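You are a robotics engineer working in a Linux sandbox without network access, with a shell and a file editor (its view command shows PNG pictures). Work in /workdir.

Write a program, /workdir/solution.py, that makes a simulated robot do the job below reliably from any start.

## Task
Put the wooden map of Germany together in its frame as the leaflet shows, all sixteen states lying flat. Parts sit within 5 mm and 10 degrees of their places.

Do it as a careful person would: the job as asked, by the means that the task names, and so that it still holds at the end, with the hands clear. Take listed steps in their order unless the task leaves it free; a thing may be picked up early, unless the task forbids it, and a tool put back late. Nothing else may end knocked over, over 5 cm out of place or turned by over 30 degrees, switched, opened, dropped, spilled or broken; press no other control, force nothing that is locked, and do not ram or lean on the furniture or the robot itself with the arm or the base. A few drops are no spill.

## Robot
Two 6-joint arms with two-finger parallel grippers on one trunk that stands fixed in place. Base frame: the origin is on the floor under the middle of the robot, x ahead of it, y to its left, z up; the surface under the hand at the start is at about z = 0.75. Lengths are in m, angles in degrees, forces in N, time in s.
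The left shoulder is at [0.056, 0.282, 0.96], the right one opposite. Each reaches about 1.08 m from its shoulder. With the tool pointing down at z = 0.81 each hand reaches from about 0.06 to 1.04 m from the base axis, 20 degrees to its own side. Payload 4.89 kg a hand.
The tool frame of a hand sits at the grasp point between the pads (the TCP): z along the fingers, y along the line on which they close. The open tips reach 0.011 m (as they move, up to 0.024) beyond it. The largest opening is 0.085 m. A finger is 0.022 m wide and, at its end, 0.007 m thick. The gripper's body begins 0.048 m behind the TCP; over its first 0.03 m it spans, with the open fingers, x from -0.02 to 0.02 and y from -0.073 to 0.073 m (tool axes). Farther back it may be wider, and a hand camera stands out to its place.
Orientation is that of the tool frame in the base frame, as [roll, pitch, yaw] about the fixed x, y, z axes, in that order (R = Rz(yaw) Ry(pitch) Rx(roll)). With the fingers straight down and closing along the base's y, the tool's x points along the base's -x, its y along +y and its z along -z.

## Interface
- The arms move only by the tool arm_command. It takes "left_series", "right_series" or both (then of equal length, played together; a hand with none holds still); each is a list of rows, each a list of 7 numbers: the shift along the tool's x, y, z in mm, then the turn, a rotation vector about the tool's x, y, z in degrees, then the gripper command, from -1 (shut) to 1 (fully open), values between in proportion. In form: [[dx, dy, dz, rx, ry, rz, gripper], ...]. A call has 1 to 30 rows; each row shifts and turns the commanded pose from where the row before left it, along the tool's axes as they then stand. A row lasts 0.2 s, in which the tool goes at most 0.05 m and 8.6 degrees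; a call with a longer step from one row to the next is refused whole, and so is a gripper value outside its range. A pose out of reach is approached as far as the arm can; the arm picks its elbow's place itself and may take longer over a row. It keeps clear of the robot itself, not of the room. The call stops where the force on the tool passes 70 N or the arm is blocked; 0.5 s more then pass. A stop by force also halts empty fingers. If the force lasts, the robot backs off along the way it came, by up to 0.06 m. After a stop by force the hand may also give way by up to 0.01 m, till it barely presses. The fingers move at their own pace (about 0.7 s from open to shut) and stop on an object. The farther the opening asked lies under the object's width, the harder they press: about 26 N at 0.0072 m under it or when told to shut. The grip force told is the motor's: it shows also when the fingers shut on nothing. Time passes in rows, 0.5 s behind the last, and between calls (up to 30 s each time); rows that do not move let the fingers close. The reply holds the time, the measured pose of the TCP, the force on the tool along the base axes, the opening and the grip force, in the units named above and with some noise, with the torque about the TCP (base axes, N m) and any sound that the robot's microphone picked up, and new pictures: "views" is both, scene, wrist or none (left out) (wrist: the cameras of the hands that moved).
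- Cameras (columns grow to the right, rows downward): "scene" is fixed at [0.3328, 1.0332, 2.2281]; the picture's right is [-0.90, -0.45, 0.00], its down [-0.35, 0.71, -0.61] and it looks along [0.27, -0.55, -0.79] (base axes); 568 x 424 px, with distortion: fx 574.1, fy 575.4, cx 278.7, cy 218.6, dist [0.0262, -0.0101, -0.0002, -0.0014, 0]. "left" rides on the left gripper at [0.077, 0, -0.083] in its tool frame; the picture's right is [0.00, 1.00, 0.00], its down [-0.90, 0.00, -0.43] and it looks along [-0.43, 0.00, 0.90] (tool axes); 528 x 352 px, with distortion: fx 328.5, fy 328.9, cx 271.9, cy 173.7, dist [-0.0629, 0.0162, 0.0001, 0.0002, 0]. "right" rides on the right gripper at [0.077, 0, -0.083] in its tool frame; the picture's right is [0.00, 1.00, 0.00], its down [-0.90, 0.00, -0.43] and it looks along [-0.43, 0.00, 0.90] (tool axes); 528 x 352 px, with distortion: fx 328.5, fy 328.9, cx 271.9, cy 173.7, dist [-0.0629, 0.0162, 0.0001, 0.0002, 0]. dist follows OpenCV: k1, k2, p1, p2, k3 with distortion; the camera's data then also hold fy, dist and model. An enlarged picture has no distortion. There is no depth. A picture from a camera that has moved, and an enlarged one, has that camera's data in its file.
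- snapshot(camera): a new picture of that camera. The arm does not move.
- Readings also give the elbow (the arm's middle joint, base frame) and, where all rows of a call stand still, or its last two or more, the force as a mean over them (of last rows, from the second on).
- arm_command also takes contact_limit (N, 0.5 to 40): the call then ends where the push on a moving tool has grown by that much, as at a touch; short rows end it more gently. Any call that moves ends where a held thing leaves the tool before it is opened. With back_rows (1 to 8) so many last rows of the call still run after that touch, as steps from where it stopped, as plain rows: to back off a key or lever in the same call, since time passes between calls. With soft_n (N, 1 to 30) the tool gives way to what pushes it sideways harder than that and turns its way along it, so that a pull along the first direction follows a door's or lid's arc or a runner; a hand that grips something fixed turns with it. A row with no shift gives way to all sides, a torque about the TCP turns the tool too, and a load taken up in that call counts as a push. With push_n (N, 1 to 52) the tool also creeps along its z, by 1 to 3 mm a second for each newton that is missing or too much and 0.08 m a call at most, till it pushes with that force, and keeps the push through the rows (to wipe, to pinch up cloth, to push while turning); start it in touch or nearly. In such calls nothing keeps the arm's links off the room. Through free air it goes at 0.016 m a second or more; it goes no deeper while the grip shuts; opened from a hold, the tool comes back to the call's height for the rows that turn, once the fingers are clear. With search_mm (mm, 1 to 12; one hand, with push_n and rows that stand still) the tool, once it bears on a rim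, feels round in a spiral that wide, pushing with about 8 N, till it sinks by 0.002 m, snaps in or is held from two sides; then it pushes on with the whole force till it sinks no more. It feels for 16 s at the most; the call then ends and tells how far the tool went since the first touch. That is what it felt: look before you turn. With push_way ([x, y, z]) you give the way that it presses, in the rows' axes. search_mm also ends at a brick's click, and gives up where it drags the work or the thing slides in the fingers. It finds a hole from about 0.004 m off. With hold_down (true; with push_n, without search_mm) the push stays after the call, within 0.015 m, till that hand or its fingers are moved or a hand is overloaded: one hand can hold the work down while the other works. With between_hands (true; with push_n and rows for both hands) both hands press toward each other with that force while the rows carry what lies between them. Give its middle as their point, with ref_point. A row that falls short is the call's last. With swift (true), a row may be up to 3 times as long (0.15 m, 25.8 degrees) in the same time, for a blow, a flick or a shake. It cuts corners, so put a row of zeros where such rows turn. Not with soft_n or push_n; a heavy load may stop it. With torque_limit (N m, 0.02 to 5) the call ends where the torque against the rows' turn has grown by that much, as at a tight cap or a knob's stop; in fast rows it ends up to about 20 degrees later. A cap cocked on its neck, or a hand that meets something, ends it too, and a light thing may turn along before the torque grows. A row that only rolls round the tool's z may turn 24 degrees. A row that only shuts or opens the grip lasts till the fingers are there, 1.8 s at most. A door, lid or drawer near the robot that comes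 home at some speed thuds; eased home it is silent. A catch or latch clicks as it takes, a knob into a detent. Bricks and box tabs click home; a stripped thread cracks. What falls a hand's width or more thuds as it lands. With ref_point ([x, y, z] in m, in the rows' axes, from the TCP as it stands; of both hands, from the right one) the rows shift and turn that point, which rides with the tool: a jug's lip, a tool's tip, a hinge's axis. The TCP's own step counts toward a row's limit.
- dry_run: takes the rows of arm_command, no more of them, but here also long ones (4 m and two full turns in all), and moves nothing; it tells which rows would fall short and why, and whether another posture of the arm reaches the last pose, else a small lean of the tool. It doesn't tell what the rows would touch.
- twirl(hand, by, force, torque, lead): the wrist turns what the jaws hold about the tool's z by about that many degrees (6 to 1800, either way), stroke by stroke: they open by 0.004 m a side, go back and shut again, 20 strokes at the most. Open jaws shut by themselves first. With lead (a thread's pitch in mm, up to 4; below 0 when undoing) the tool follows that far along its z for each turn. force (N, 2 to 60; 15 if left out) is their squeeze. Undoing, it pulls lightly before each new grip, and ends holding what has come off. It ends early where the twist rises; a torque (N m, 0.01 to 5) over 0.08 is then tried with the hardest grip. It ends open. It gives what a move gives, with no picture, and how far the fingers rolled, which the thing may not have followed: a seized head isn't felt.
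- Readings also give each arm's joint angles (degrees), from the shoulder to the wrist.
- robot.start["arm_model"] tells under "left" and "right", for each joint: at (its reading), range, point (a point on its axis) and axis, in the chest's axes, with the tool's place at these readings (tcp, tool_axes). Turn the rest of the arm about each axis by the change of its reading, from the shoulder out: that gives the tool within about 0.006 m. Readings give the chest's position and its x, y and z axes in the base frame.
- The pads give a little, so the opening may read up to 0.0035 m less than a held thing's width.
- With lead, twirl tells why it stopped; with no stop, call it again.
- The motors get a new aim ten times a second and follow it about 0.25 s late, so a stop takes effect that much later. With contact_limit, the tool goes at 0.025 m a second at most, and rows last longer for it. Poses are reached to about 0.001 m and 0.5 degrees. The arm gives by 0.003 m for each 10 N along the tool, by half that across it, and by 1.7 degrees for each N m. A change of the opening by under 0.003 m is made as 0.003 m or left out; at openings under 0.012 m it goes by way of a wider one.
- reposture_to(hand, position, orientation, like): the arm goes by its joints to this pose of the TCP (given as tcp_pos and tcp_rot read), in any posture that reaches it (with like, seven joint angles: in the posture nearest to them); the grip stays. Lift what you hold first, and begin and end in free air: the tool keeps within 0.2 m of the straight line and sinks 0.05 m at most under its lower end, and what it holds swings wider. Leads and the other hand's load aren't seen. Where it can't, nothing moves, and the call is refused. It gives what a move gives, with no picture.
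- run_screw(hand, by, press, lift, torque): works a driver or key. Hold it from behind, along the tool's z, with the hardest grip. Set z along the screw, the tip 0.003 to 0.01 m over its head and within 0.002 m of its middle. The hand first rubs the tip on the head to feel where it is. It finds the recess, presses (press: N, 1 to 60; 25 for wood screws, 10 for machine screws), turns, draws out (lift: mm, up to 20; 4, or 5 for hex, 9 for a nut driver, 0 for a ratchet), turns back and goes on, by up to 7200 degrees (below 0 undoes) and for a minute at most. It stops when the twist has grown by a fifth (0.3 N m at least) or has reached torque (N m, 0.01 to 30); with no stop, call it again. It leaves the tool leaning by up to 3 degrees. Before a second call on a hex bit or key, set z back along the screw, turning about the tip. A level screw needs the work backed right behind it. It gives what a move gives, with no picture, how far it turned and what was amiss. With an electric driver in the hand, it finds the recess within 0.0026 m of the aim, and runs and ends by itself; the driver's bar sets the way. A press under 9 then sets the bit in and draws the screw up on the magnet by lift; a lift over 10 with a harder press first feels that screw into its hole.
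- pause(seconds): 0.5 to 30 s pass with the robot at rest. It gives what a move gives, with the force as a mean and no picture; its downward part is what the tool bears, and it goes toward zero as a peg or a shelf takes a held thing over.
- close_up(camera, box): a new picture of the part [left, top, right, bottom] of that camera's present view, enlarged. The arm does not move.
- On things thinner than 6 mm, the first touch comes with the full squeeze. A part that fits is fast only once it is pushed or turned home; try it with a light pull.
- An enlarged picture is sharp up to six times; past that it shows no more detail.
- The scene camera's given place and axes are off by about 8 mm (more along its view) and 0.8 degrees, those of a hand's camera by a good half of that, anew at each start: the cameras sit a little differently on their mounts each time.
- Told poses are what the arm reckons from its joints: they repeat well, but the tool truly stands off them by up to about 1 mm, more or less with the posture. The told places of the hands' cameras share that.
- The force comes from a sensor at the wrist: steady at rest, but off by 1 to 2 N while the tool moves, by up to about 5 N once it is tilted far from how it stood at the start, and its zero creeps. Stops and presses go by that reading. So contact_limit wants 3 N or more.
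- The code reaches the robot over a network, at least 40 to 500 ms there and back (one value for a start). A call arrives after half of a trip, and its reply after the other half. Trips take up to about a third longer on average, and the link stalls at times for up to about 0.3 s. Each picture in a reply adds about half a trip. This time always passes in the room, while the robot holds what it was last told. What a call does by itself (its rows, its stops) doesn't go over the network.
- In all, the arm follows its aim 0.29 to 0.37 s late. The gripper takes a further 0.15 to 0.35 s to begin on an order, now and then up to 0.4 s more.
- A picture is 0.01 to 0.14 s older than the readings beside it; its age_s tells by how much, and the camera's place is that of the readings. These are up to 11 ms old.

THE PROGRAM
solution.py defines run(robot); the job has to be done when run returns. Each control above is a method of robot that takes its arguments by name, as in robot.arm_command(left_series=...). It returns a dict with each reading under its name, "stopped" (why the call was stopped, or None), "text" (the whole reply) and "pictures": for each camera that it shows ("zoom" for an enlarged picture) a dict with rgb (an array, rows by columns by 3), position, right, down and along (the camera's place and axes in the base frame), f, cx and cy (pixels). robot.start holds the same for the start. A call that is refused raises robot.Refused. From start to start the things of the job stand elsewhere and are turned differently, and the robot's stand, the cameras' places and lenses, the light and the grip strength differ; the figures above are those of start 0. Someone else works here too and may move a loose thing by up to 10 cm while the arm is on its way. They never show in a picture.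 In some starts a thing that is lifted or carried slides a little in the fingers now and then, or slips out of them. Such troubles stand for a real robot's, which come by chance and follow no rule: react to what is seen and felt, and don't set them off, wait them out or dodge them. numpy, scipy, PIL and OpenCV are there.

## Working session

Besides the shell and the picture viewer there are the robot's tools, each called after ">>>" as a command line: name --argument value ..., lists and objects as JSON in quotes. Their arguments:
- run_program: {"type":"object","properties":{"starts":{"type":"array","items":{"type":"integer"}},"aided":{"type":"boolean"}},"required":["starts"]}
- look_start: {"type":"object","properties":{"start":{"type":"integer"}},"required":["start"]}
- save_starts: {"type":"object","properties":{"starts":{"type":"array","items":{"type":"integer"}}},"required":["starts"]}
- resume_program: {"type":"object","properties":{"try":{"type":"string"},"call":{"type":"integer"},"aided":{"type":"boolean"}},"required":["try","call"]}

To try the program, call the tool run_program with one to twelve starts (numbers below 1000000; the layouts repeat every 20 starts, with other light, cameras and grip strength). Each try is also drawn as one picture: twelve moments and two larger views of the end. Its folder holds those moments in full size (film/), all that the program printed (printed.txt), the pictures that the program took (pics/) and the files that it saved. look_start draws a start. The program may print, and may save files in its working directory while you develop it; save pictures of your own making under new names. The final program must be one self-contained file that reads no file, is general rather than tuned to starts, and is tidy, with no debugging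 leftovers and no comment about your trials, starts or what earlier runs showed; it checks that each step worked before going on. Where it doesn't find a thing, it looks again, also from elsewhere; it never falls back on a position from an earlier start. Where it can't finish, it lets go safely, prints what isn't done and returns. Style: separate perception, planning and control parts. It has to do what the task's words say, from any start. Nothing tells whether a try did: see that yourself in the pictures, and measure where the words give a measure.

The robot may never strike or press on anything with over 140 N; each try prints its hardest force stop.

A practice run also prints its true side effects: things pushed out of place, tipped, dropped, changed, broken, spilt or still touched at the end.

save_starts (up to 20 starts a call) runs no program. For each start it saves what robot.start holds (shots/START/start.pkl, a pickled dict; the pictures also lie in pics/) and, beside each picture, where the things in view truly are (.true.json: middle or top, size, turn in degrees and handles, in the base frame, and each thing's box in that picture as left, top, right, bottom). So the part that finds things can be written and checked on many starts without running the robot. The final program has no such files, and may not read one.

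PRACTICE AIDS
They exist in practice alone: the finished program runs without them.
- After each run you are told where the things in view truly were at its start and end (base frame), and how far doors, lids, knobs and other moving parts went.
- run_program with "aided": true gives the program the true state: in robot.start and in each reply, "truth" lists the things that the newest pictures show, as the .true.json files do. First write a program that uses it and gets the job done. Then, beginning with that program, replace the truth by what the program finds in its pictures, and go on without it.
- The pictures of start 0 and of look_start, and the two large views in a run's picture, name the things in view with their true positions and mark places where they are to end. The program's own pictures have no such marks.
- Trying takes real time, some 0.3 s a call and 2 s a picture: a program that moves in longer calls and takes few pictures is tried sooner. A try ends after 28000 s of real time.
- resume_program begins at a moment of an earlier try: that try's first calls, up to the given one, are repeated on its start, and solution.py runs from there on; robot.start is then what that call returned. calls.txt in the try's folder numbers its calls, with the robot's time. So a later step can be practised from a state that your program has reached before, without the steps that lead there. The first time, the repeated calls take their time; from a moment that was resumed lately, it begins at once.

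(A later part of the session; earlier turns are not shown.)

>>> run_program --starts '[101,102,109,110,112,116]'

```text
start 101: the program ran to its end; ended at 720 s after 398 calls; force stops 0; side effects: none; picture: runs/009_start101/film.png
truly, at the start (base frame, m): map frame middle [0.656, -0.002, 0.757], turned -88.0 degrees; bavaria piece middle [0.571, 0.246, 0.766], turned -22.0 degrees; lower saxony piece middle [0.576, -0.231, 0.766], turned 165.0 degrees; north rhine-westphalia piece middle [0.777, -0.382, 0.766], turned -88.0 degrees; baden-wuerttemberg piece middle [0.788, 0.231, 0.766], turned -160.0 degrees; brandenburg piece middle [0.568, 0.387, 0.766], turned -155.0 degrees; mecklenburg piece middle [0.554, -0.378, 0.766], turned -95.0 degrees; saxony-anhalt piece middle [0.936, -0.303, 0.762], turned -21.0 degrees; hesse piece middle [0.773, 0.388, 0.766], turned -43.0 degrees; rhineland-palatinate piece middle [0.67, 0.388, 0.766], turned -33.0 degrees; saxony piece middle [0.615, -0.387, 0.766], turned -99.0 degrees; thuringia piece middle [0.732, -0.298, 0.766], turned -105.0 degrees; schleswig-holstein piece middle [0.744, 0.313, 0.766], turned -114.0 degrees; saarland piece middle [0.681, 0.282, 0.766], turned -73.0 degrees; hamburg peg middle [0.803, -0.304, 0.766], turned -149.0 degrees; bremen peg middle [0.706, -0.371, 0.766], turned 142.0 degrees
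truly, at the end (base frame, m): map frame middle [0.654, -0.002, 0.757], turned -88.0 degrees; bavaria piece middle [0.567, -0.028, 0.77], turned -88.0 degrees; lower saxony piece middle [0.712, 0.032, 0.77], turned -89.0 degrees; north rhine-westphalia piece middle [0.662, 0.067, 0.77], turned -89.0 degrees; baden-wuerttemberg piece middle [0.556, 0.031, 0.77], turned -88.0 degrees; brandenburg piece middle [0.709, -0.066, 0.77], turned -89.0 degrees; mecklenburg piece middle [0.766, -0.051, 0.77], turned -88.0 degrees; saxony-anhalt piece middle [0.689, -0.037, 0.77], turned -88.0 degrees; hesse piece middle [0.629, 0.033, 0.77], turned -89.0 degrees; rhineland-palatinate piece middle [0.479, 0.485, 0.762], turned -127.0 degrees; schleswig-holstein piece middle [0.773, 0.016, 0.77], turned -86.0 degrees; saarland piece middle [0.586, 0.076, 0.77], turned -91.0 degrees; hamburg peg middle [0.746, 0.011, 0.77], turned -175.0 degrees; bremen peg middle [0.729, 0.039, 0.77], turned 175.0 degrees; berlin peg middle [0.711, -0.075, 0.77], turned -21.0 degrees; white map tray middle [0.668, -0.302, 0.754], turned -90.0 degrees
Rhineland-Palatinate: the arm fell short
Rhineland-Palatinate: the fingers missed the knob
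Rhineland-Palatinate: the fingers missed the knob
Rhineland-Palatinate: the fingers missed the knob
Rhineland-Palatinate: the fingers missed the knob
Rhineland-Palatinate: the fingers missed the knob
Not in the frame: Rhineland-Palatinate
robot time 720, real 926, cpu 21, pictures 113

start 102: the program ran to its end; ended at 676 s after 369 calls; force stops 0; side effects: none; picture: runs/009_start102/film.png
truly, at the start (base frame, m): map frame middle [0.783, 0.012, 0.757], turned -91.0 degrees; bavaria piece middle [0.671, 0.268, 0.766], turned -25.0 degrees; lower saxony piece middle [0.674, -0.223, 0.766], turned -157.0 degrees; north rhine-westphalia piece middle [0.876, -0.382, 0.766], turned -88.0 degrees; baden-wuerttemberg piece middle [0.887, 0.245, 0.766], turned -162.0 degrees; brandenburg piece middle [0.673, 0.41, 0.766], turned -157.0 degrees; mecklenburg piece middle [0.654, -0.379, 0.766], turned -95.0 degrees; saxony-anhalt piece middle [1.029, -0.178, 0.762], turned 83.0 degrees; hesse piece middle [0.879, 0.403, 0.766], turned -45.0 degrees; rhineland-palatinate piece middle [0.775, 0.407, 0.766], turned -35.0 degrees; saxony piece middle [0.715, -0.387, 0.766], turned -99.0 degrees; thuringia piece middle [0.832, -0.298, 0.766], turned -105.0 degrees; schleswig-holstein piece middle [0.846, 0.329, 0.766], turned -117.0 degrees; saarland piece middle [0.782, 0.3, 0.766], turned -75.0 degrees; hamburg peg middle [0.902, -0.304, 0.766], turned -149.0 degrees; bremen peg middle [0.762, -0.284, 0.766], turned -108.0 degrees
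truly, at the end (base frame, m): map frame middle [0.783, 0.012, 0.757], turned -91.0 degrees; bavaria piece middle [0.695, -0.009, 0.77], turned -91.0 degrees; lower saxony piece middle [0.845, 0.042, 0.77], turned -91.0 degrees; north rhine-westphalia piece middle [0.795, 0.081, 0.77], turned -92.0 degrees; baden-wuerttemberg piece middle [0.687, 0.051, 0.77], turned -91.0 degrees; brandenburg piece middle [0.835, -0.053, 0.77], turned -91.0 degrees; mecklenburg piece middle [0.892, -0.041, 0.77], turned -91.0 degrees; saxony-anhalt piece middle [0.816, -0.024, 0.77], turned -91.0 degrees; hesse piece middle [0.76, 0.05, 0.77], turned -92.0 degrees; rhineland-palatinate piece middle [0.738, 0.092, 0.77], turned -91.0 degrees; saxony piece middle [0.773, -0.063, 0.77], turned -91.0 degrees; thuringia piece middle [0.774, -0.007, 0.77], turned -92.0 degrees; schleswig-holstein piece middle [0.903, 0.025, 0.77], turned -90.0 degrees; saarland piece middle [0.716, 0.103, 0.77], turned -91.0 degrees; hamburg peg middle [0.879, 0.02, 0.77], turned -120.0 degrees; bremen peg middle [0.862, 0.049, 0.77], turned -138.0 degrees
North Rhine-Westphalia: the fingers missed the knob
Bremen: the arm fell short
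All sixteen states lie in the frame.
robot time 676, real 796, cpu 21, pictures 103

start 109: the program ran to its end; ended at 851 s after 385 calls; force stops 0; side effects: none; picture: runs/009_start109/film.png
truly, at the start (base frame, m): map frame middle [0.766, -0.098, 0.757], turned -87.0 degrees; bavaria piece middle [0.676, 0.154, 0.766], turned -21.0 degrees; lower saxony piece middle [0.674, -0.323, 0.766], turned -157.0 degrees; north rhine-westphalia piece middle [0.877, -0.482, 0.766], turned -88.0 degrees; baden-wuerttemberg piece middle [0.893, 0.143, 0.766], turned -159.0 degrees; brandenburg piece middle [0.671, 0.295, 0.766], turned -154.0 degrees; mecklenburg piece middle [0.654, -0.478, 0.766], turned -95.0 degrees; saxony-anhalt piece middle [1.014, -0.338, 0.762], turned 95.0 degrees; hesse piece middle [0.881, 0.414, 0.762], turned -89.0 degrees; rhineland-palatinate piece middle [0.773, 0.298, 0.766], turned -32.0 degrees; saxony piece middle [0.691, -0.593, 0.762], turned -65.0 degrees; thuringia piece middle [0.87, -0.375, 0.766], turned 102.0 degrees; schleswig-holstein piece middle [0.848, 0.224, 0.766], turned -113.0 degrees; saarland piece middle [0.785, 0.192, 0.766], turned -72.0 degrees; hamburg peg middle [0.734, -0.461, 0.766], turned 24.0 degrees; bremen peg middle [0.784, -0.48, 0.766], turned 64.0 degrees
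truly, at the end (base frame, m): map frame middle [0.765, -0.1, 0.757], turned -87.0 degrees; bavaria piece middle [0.679, -0.128, 0.77], turned -87.0 degrees; lower saxony piece middle [0.823, -0.066, 0.77], turned -87.0 degrees; north rhine-westphalia piece middle [0.772, -0.032, 0.77], turned -88.0 degrees; baden-wuerttemberg piece middle [0.667, -0.068, 0.77], turned -87.0 degrees; brandenburg piece middle [0.822, -0.161, 0.77], turned -88.0 degrees; mecklenburg piece middle [0.878, -0.146, 0.77], turned -87.0 degrees; saxony-anhalt piece middle [1.074, -0.296, 0.762], turned 94.0 degrees; hesse piece middle [0.739, -0.066, 0.77], turned -88.0 degrees; rhineland-palatinate piece middle [0.715, -0.024, 0.77], turned -88.0 degrees; saxony piece middle [0.761, -0.176, 0.77], turned -87.0 degrees; thuringia piece middle [0.758, -0.121, 0.77], turned -87.0 degrees; schleswig-holstein piece middle [0.884, -0.079, 0.77], turned -85.0 degrees; saarland piece middle [0.692, -0.014, 0.77], turned -87.0 degrees; hamburg peg middle [0.859, -0.086, 0.77], turned -33.0 degrees; bremen peg middle [0.839, -0.058, 0.77], turned 99.0 degrees
Saxony-Anhalt: the fingers missed the knob
Saxony-Anhalt: no hand can take it
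Saxony-Anhalt: no hand can take it
Saxony-Anhalt: no hand can take it
Saxony-Anhalt: no hand can take it
Saxony-Anhalt: no hand can take it
Berlin: the arm fell short
Hamburg: the arm fell short
Not in the frame: Saxony-Anhalt
robot time 851, real 1055, cpu 27, pictures 113

start 110: the program ran to its end; ended at 706 s after 345 calls; force stops 0; side effects: none; picture: runs/009_start110/film.png
truly, at the start (base frame, m): map frame middle [0.762, -0.047, 0.757], turned -88.0 degrees; bavaria piece middle [0.676, 0.203, 0.766], turned -21.0 degrees; lower saxony piece middle [0.673, -0.273, 0.766], turned -157.0 degrees; north rhine-westphalia piece middle [0.837, -0.455, 0.766], turned -14.0 degrees; baden-wuerttemberg piece middle [0.893, 0.192, 0.766], turned -159.0 degrees; brandenburg piece middle [0.671, 0.344, 0.766], turned -154.0 degrees; mecklenburg piece middle [0.654, -0.429, 0.766], turned -95.0 degrees; saxony-anhalt piece middle [1.022, -0.412, 0.762], turned -17.0 degrees; hesse piece middle [0.887, 0.461, 0.762], turned -113.0 degrees; rhineland-palatinate piece middle [0.773, 0.348, 0.766], turned -32.0 degrees; saxony piece middle [0.64, -0.541, 0.762], turned -176.0 degrees; thuringia piece middle [0.837, -0.339, 0.766], turned 167.0 degrees; schleswig-holstein piece middle [0.848, 0.274, 0.766], turned -113.0 degrees; saarland piece middle [0.785, 0.241, 0.766], turned -72.0 degrees; hamburg peg middle [0.902, -0.354, 0.766], turned -149.0 degrees; bremen peg middle [0.762, -0.334, 0.766], turned -108.0 degrees
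truly, at the end (base frame, m): map frame middle [0.762, -0.048, 0.757], turned -89.0 degrees; bavaria piece middle [0.675, -0.073, 0.77], turned -88.0 degrees; lower saxony piece middle [0.822, -0.015, 0.77], turned -87.0 degrees; north rhine-westphalia piece middle [0.771, 0.022, 0.77], turned -90.0 degrees; baden-wuerttemberg piece middle [0.664, -0.014, 0.77], turned -88.0 degrees; brandenburg piece middle [0.817, -0.111, 0.77], turned -89.0 degrees; mecklenburg piece middle [0.874, -0.096, 0.77], turned -89.0 degrees; saxony-anhalt piece middle [0.797, -0.083, 0.77], turned -89.0 degrees; hesse piece middle [0.737, -0.012, 0.77], turned -89.0 degrees; rhineland-palatinate piece middle [0.714, 0.03, 0.77], turned -89.0 degrees; saxony piece middle [0.756, -0.124, 0.77], turned -89.0 degrees; thuringia piece middle [0.755, -0.067, 0.77], turned -90.0 degrees; schleswig-holstein piece middle [0.881, -0.029, 0.77], turned -88.0 degrees; saarland piece middle [0.691, 0.04, 0.77], turned -88.0 degrees; hamburg peg middle [0.857, -0.034, 0.77], turned -148.0 degrees; bremen peg middle [0.839, -0.007, 0.77], turned -77.0 degrees
All sixteen states lie in the frame.
robot time 706, real 822, cpu 20, pictures 102

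start 112: the program ran to its end; ended at 705 s after 379 calls; force stops 0; side effects: none; picture: runs/009_start112/film.png
truly, at the start (base frame, m): map frame middle [0.742, 0.004, 0.757], turned -90.0 degrees; bavaria piece middle [0.676, 0.253, 0.766], turned -21.0 degrees; lower saxony piece middle [0.674, -0.223, 0.766], turned -157.0 degrees; north rhine-westphalia piece middle [0.876, -0.382, 0.766], turned -88.0 degrees; baden-wuerttemberg piece middle [0.894, 0.242, 0.766], turned -159.0 degrees; brandenburg piece middle [0.671, 0.394, 0.766], turned -154.0 degrees; mecklenburg piece middle [0.654, -0.379, 0.766], turned -95.0 degrees; saxony-anhalt piece middle [1.014, -0.215, 0.762], turned 151.0 degrees; hesse piece middle [0.876, 0.399, 0.766], turned -42.0 degrees; rhineland-palatinate piece middle [0.773, 0.398, 0.766], turned -32.0 degrees; saxony piece middle [0.715, -0.387, 0.766], turned -99.0 degrees; thuringia piece middle [0.832, -0.298, 0.766], turned -105.0 degrees; schleswig-holstein piece middle [0.848, 0.324, 0.766], turned -113.0 degrees; saarland piece middle [0.785, 0.291, 0.766], turned -72.0 degrees; hamburg peg middle [0.776, -0.407, 0.766], turned -93.0 degrees; bremen peg middle [0.762, -0.284, 0.766], turned -108.0 degrees
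truly, at the end (base frame, m): map frame middle [0.741, 0.004, 0.757], turned -91.0 degrees; bavaria piece middle [0.654, -0.019, 0.77], turned -90.0 degrees; lower saxony piece middle [0.802, 0.034, 0.77], turned -90.0 degrees; baden-wuerttemberg piece middle [0.645, 0.041, 0.77], turned -90.0 degrees; brandenburg piece middle [0.783, -0.08, 0.776], turned 38.0 degrees; mecklenburg piece middle [0.852, -0.048, 0.77], turned -91.0 degrees; saxony-anhalt piece middle [0.776, -0.033, 0.77], turned -92.0 degrees; hesse piece middle [0.718, 0.04, 0.77], turned -91.0 degrees; rhineland-palatinate piece middle [0.696, 0.083, 0.77], turned -91.0 degrees; thuringia piece middle [0.733, -0.015, 0.77], turned -91.0 degrees; schleswig-holstein piece middle [0.862, 0.018, 0.77], turned -90.0 degrees; saarland piece middle [0.674, 0.094, 0.77], turned -91.0 degrees; hamburg peg middle [0.837, 0.014, 0.77], turned -95.0 degrees; bremen peg middle [0.819, 0.041, 0.77], turned -79.0 degrees; berlin peg middle [0.79, -0.071, 0.775], turned 59.0 degrees; grey map tray middle [0.768, 0.302, 0.754], turned -90.0 degrees
Berlin: the arm fell short
Berlin: it is not where it was
All sixteen states lie in the frame.
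robot time 705, real 913, cpu 22, pictures 112

start 116: the program ran to its end; ended at 614 s after 362 calls; force stops 0; side effects: none; picture: runs/009_start116/film.png
truly, at the start (base frame, m): map frame middle [0.702, 0.009, 0.757], turned -92.0 degrees; bavaria piece middle [0.626, 0.253, 0.766], turned -21.0 degrees; lower saxony piece middle [0.635, -0.23, 0.766], turned 89.0 degrees; north rhine-westphalia piece middle [0.826, -0.382, 0.766], turned -88.0 degrees; baden-wuerttemberg piece middle [0.844, 0.243, 0.766], turned -159.0 degrees; brandenburg piece middle [0.621, 0.394, 0.766], turned -154.0 degrees; mecklenburg piece middle [0.604, -0.379, 0.766], turned -95.0 degrees; saxony-anhalt piece middle [0.996, -0.397, 0.762], turned 62.0 degrees; hesse piece middle [0.826, 0.399, 0.766], turned -42.0 degrees; rhineland-palatinate piece middle [0.723, 0.398, 0.766], turned -32.0 degrees; saxony piece middle [0.665, -0.387, 0.766], turned -99.0 degrees; thuringia piece middle [0.782, -0.298, 0.766], turned -105.0 degrees; schleswig-holstein piece middle [0.798, 0.324, 0.766], turned -113.0 degrees; saarland piece middle [0.735, 0.291, 0.766], turned -72.0 degrees; hamburg peg middle [0.852, -0.304, 0.766], turned -149.0 degrees; bremen peg middle [0.712, -0.284, 0.766], turned -108.0 degrees
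truly, at the end (base frame, m): map frame middle [0.702, 0.009, 0.757], turned -92.0 degrees; bavaria piece middle [0.614, -0.01, 0.77], turned -92.0 degrees; lower saxony piece middle [0.764, 0.04, 0.77], turned -92.0 degrees; north rhine-westphalia piece middle [0.717, 0.079, 0.77], turned -93.0 degrees; baden-wuerttemberg piece middle [0.607, 0.049, 0.77], turned -92.0 degrees; brandenburg piece middle [0.751, -0.056, 0.77], turned -92.0 degrees; mecklenburg piece middle [0.811, -0.046, 0.77], turned -92.0 degrees; saxony-anhalt piece middle [0.737, -0.025, 0.77], turned -92.0 degrees; hesse piece middle [0.68, 0.047, 0.77], turned -92.0 degrees; rhineland-palatinate piece middle [0.66, 0.089, 0.77], turned -93.0 degrees; saxony piece middle [0.692, -0.065, 0.77], turned -92.0 degrees; thuringia piece middle [0.694, -0.009, 0.77], turned -92.0 degrees; schleswig-holstein piece middle [0.823, 0.019, 0.77], turned -93.0 degrees; saarland piece middle [0.638, 0.101, 0.77], turned -91.0 degrees; hamburg peg middle [0.798, 0.017, 0.77], turned -120.0 degrees; bremen peg middle [0.782, 0.047, 0.77], turned -75.0 degrees
All sixteen states lie in the frame.
robot time 614, real 728, cpu 21, pictures 105
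```

```bash
cd /workdir && sed -n '/== Berlin/,$p' runs/009_start112/dev.txt | cut -c1-220 | head -70; echo; grep -h -B3 -A3 "fell short" runs/009_start10[129]/dev.txt | cut -c1-200 | head -70
```

```text
== Berlin left cost 2.7 tilt 6 heading 0->-0 direct True t=492.9 cpu=16
  [101] lying v81 Berlin sup 1.00/118 cred 1.00 at [790.3, 240.0, 754.1] -0.0 lean 0.0 moved [0.2, -0.2, 0.1]
      sink 20.0 went [-0.1, 0.1, -19.4] left 0.6 F [0.3, -0.8, 0.6] op 26.2
  [102] held v82 Berlin sup 0.95/102 slid [-0.14, -0.62, -0.05] [-0.4, 0.4, 0.0] off [2.3, -1.3, 39.6, 0.1, 0.2, 90.0]
     [103] register v82 frame 0.99/127 [1.2, 0.6, -0.0, 0.2, 0.1, 0.1] nb 1.0 0.9 0.9 0.9 1.0 1.0 1.0 1.0 1.0 1.0
  [104] held v84 Berlin sup 0.99/105 slid [0.24, -0.26, -0.01] [-0.3, 0.1, 0.0] off [1.5, -1.7, 11.2, 0.0, 0.1, 89.9]
     [105] register v84 frame 1.00/89 [0.1, -0.2, -0.1, -0.0, -0.1, -0.0] nb 1.0 1.0 0.9 1.0 1.0 1.0 1.0 1.0 1.0 0.9
      align miss [0.1, -0.08, 1.46] rot [1.5, -1.6, 0.1] aim [0.9, 1.1, -1.4]
  !! follow: stopped in row 12 (left hand): the force on the tool changed by as much as was asked; the commanded pose now lies on the row's line, as far along as t t=526.2 at [792.0, -70.0, 798.0] op 12.2
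      sink 14.5 went [-0.1, 0.3, -7.9] left 6.6 F [0.1, -1.0, 0.4] op 12.2
      search went [3.8, 2.5, -3.5] F [-12.6, -5.9, 10.6] 'time: 543.8\nleft_tcp_pos: [0.7963, -0.0678, 0.7946]\nleft_tcp_rot: [179.5, 7.8, -177.3]\nleft_force: [-12.6, -5.9, 10.6]\nleft_mean force: [0.14, -0.9, 8.2]\nlef
  !! follow: the arm fell short t=547.9 at [800.0, -63.0, 838.0] op 20.5
  [106] lying v87 Berlin sup 0.84/116 cred 0.84 at [797.2, -67.1, 763.0] -0.0 lean 0.0 moved [-3.2, 0.1, 8.4]
recognise right v86 missing [] t=559.0
== Berlin right cost 2.5 tilt 0 heading 70->10 direct True t=559.0 cpu=17
  [107] lying v88 Berlin sup 0.55/115 cred 0.55 at [797.8, -69.0, 763.0] -2.6 lean 0.0 moved [0.6, -1.9, -0.0]
  !! take: it is not where it was t=563.4
  [108] lying v90 Berlin sup 0.83/114 cred 0.83 at [797.2, -67.4, 763.0] -0.0 lean 0.1 moved [-3.2, -0.0, 8.2]
recognise right v89 missing [] t=567.3
== Berlin left cost 3.1 tilt 6 heading -110->10 direct True t=567.3 cpu=18
  [109] lying v91 Berlin sup 0.64/117 cred 0.64 at [798.7, -68.7, 758.0] 1.4 lean 0.0 moved [1.5, -1.3, -5.0]
      sink 20.0 went [0.1, -0.1, -19.1] left 0.9 F [0.6, -0.5, 1.0] op 25.6
  [110] held v92 Berlin sup 0.82/87 slid [-6.15, -0.6, 2.18] [-0.3, -15.5, 1.3] off [0.1, 6.1, 36.5, 1.3, 21.3, -150.3]
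     [111] register v92 frame 0.66/170 [-0.8, -1.1, 0.8, -0.1, -0.3, -0.1] nb 0.8 0.5 0.3 0.8 0.4 0.9 0.6 1.0 1.0 0.9
  [112] held v94 Berlin sup 0.84/87 slid [-0.02, 0.28, 0.05] [0.2, -0.4, 0.0] off [0.0, -0.5, 10.2, -0.0, 0.4, -151.9]
     [113] register v94 frame 0.54/116 [-0.2, 0.0, -0.3, 0.3, -0.2, 0.1] nb 0.8 0.5 0.4 0.9 0.8 1.0 1.0 0.8
      align miss [-0.15, -0.1, 0.06] rot [0.2, -0.8, 0.0] aim [0.7, 0.2, -0.1]
  !! follow: stopped in row 8 (left hand): the force on the tool changed by as much as was asked; the commanded pose now lies on the row's line, as far along as th t=600.4 at [798.0, -69.0, 803.0] op 12.2
      sink 13.1 went [0.1, 0.1, -3.8] left 9.3 F [0.3, -0.1, 0.6] op 12.2
      search went [-2.7, -0.3, -5.8] F [0.2, -0.3, 1.2] 'time: 614.9\nleft_tcp_pos: [0.795, -0.0694, 0.7976]\nleft_tcp_rot: [179.7, -8.8, -170.8]\nleft_force: [0.2, -0.3, 1.2]\nleft_mean force: [-0.1, 0.51, 7.93]\nleft_f
     [114] register v96 frame 0.92/86 [0.0, -0.7, 0.4, 0.1, 0.0, -0.1] nb 1.0 0.6 0.4 0.9 0.7 1.0 1.0 1.0 1.0 0.8
  [115] check v96 Berlin sup 0.72/151 off [-0.5, -0.9, -0.9, 1.2, -0.5, -0.0]
== Bremen right cost 2.7 tilt 6 heading 2->29 direct True t=618.9 cpu=20
  [116] lying v98 Bremen sup 1.00/118 cred 1.00 at [761.6, -284.4, 753.9] 1.1 lean 0.0 moved [0.4, 0.2, -0.0]
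      sink 20.0 went [0.2, 0.3, -20.3] left -0.3 F [-0.7, 0.0, -0.1] op 26.2
  [117] held v99 Bremen sup 0.98/91 slid [-0.16, 0.19, -0.03] [0.1, -0.3, -0.0] off [-0.4, -1.6, 36.0, 0.1, -0.1, 120.3]
     [118] register v99 frame 0.55/94 [-1.1, -0.5, -0.9, -0.3, 0.5, 0.1] nb 1.0 0.9 0.1 0.9 1.0 0.9 0.6 1.0 0.7 0.4
  [119] held v101 Bremen sup 0.95/88 slid [-0.0, -0.1, -0.08] [0.0, 0.1, -0.0] off [-0.1, -0.3, 9.6, 0.0, -0.2, 120.2]
     [120] register v101 frame 0.44/45 [0.1, -0.0, 0.1, 0.0, 0.1, -0.0] nb 1.0 0.9 0.2 1.0 1.0 1.0 0.6 1.0 1.0
      align miss [-0.58, 0.66, -0.2] rot [1.1, -0.9, -0.0] aim [1.2, 0.0, 0.3]
  !! follow: stopped in row 6 (right hand): the force on the tool changed by as much as was asked; the commanded pose now lies on the row's line, as far along as t t=650.6 at [816.0, 43.0, 799.0] op 12.2
      sink 12.8 went [0.8, 0.2, -3.7] left 9.1 F [-0.6, -0.4, 0.5] op 12.2
      search went [-0.9, -5.1, -5.7] F [-1.6, 0.8, -0.2] 'time: 662.4\nleft_tcp_pos: [0.4805, 0.4789, 0.96]\nleft_tcp_rot: [-180.0, -0.3, 180.0]\nleft_force: [0.5, -0.4, 0.6]\nleft_mean force: [0.47, -0.6, 0.62]\nleft_ft
     [121] register v103 frame 0.59/151 [1.7, 0.4, -0.0, -0.1, 0.1, 0.5] nb 1.0 0.4 0.6 0.9 1.0 0.9 0.7 0.5 0.2
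  [122] check v103 Bremen sup 0.95/165 off [2.6, 0.5, 0.0, 0.5, 0.7, 0.0]
== Hamburg right cost 2.8 tilt 6 heading -18->-20 direct True t=666.3 cpu=21
  [123] lying v105 Hamburg sup 1.00/116 cred 1.00 at [775.4, -407.5, 753.9] 2.1 lean 0.0 moved [0.5, -0.3, 0.0]
      sink 20.0 went [-0.2, -0.4, -19.8] left 0.2 F [-0.5, -0.1, 0.4] op 26.2
  [124] held v106 Hamburg sup 1.00/103 slid [-0.01, -0.02, -0.02] [-0.2, -0.2, 0.0] off [0.0, 1.0, 38.5, 0.5, -0.1, 89.8]
     [125] register v106 frame 0.69/194 [0.3, 0.2, 0.1, 0.0, 0.1, -0.1] nb 1.0 0.3 0.5 0.9 0.9 1.0 0.6 0.6 0.3 0.9
  [126] held v108 Hamburg sup 0.91/106 slid [0.39, 0.04, -0.01] [-0.1, 0.0, 0.0] off [0.4, 1.1, 10.2, 0.0, -0.0, 89.9]
     [127] register v108 frame 0.46/94 [0.1, -0.2, 0.6, -0.3, -0.2, -0.0] nb 1.0 0.4 0.5 1.0 0.8 1.0 0.7 0.7 0.3 0.8
      align miss [0.09, -0.1, -0.13] rot [-0.1, 1.0, 0.0] aim [-0.7, 0.1, 0.1]
  !! follow: stopped in row 8 (right hand): the force on the tool changed by as much as was asked; the commanded pose now lies on the row's line, as far along as t t=692.7 at [837.0, 14.0, 800.0] op 12.2
      sink 12.9 went [0.3, -0.1, -3.5] left 9.4 F [-0.3, -0.3, 0.5] op 12.2
      search went [-0.5, 0.2, -6.1] F [-0.1, 0.1, 0.9] 'time: 695.1\nleft_tcp_pos: [0.4805, 0.4789, 0.9601]\nleft_tcp_rot: [-180.0, -0.3, 180.0]\nleft_force: [0.4, -0.1, 0.4]\nleft_mean force: [0.25, -0.28, 0.47]\nleft_f
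     [128] register v110 frame 0.62/184 [-0.0, 0.1, 0.3, 0.0, 0.1, -0.0] nb 1.0 0.8 0.3 0.9 1.0 0.9 0.7 0.5 0.3 0.9
  [129] check v110 Hamburg sup 0.96/166 off [0.4, 0.5, -0.1, 0.3, -0.3, 0.0]

      sink 20.0 went [0.9, 0.3, -20.1] left -0.1 F [-1.0, -0.2, 1.0] op 26.4
  [73] held v62 Rhineland- sup 0.98/90 slid [-0.56, -0.54, 0.01] [-0.0, -0.2, 1.9] off [0.5, 1.0, 34.9, 0.3, -0.1, -1.7]
     [74] register v62 frame 1.00/97 [0.6, -0.0, 0.2, 0.0, -0.1, -0.0] nb 1.0 1.0 1.0 1.0 1.0 1.0 1.0 0.4
  !! follow: the arm fell short t=371.8 at [616.0, 78.0, 810.0] op 11.9
  !! insert: the arm fell short t=371.8
  !! follow: the arm fell short t=373.3 at [614.0, 79.0, 813.0] op 11.9
  !! carry: the arm fell short t=373.3
recognise right v63 missing ['Rhinelan'] t=383.0
recognise right v64 missing [] t=385.8
== Rhineland-Palatinate left cost 1.2 tilt 0 heading -29->-28 direct True t=385.8 cpu=12
--
     [104] register v85 frame 0.29/87 [-1.5, -0.2, 0.1, 0.2, -0.3, -0.2] nb 1.0 1.0 1.0 1.0 1.0 1.0 1.0 1.0 0.9
  [105] check v85 Berlin sup 0.68/167 off [0.4, 0.8, 1.2, -0.4, 0.7, -0.0]
== Bremen right cost 3.9 tilt 12 heading -0->28 direct True t=590.0 cpu=18
  !! follow: the arm fell short t=596.3 at [480.0, 480.0, 953.0] op 20.8
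  !! take: the arm fell short t=596.3
  [106] lying v88 Bremen sup 0.97/114 cred 0.97 at [762.4, -283.6, 754.0] -0.0 lean 0.0 moved [3.8, 2.1, 0.5]
recognise right v87 missing [] t=601.4
== Bremen right cost 4.0 tilt 12 heading 70->38 direct True t=601.4 cpu=18
--
  !! follow: stopped in row 9 (right hand): the force on the tool changed by as much as was asked; the commanded pose now lies on the row's line, as far along as t t=666.6 at [822.0, -169.0, 799.0] op
      sink 12.7 went [0.4, -0.1, -4.6] left 8.1 F [-0.6, 0.3, 0.7] op 12.0
      search went [-4.6, -1.1, -5.8] F [11.2, 3.4, 7.2] 'time: 684.2\nleft_tcp_pos: [0.4784, 0.4782, 0.9602]\nleft_tcp_rot: [179.9, 0.1, -179.8]\nleft_force: [0.9, -0.3, 1.0]\nleft_mean force: [1.26, 
  !! follow: the arm fell short t=689.0 at [814.0, -171.0, 836.0] op 20.7
  [97] lying v88 Berlin sup 0.70/115 cred 0.70 at [823.6, -169.6, 754.0] 0.7 lean 0.0 moved [-0.1, -0.1, 0.2]
  [98] lying v89 Berlin sup 0.75/115 cred 0.75 at [822.3, -169.5, 758.0] -0.1 lean 0.1 moved [0.9, 0.0, -2.2]
recognise right v87 missing [] t=694.4
--
     [111] register v102 frame 0.46/135 [4.0, -0.6, -0.8, 0.3, 0.5, 0.5] nb 1.0 0.4 1.0 1.0 0.9 0.6 0.5 0.4 1.0
  [112] check v102 Bremen sup 0.93/166 off [1.4, -1.6, 0.2, -0.3, -0.3, 0.0]
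== Hamburg right cost 2.3 tilt 0 heading -20->-16 direct True t=790.0 cpu=25
  !! follow: the arm fell short t=797.4 at [734.0, -462.0, 830.0] op 25.6
  !! take: the arm fell short t=797.4
  [113] lying v105 Hamburg sup 1.00/114 cred 1.00 at [734.6, -461.1, 754.0] 0.0 lean 0.0 moved [-0.3, 0.1, 1.0]
recognise right v104 missing [] t=800.5
== Hamburg right cost 2.4 tilt 0 heading 50->-6 direct True t=800.5 cpu=25
```

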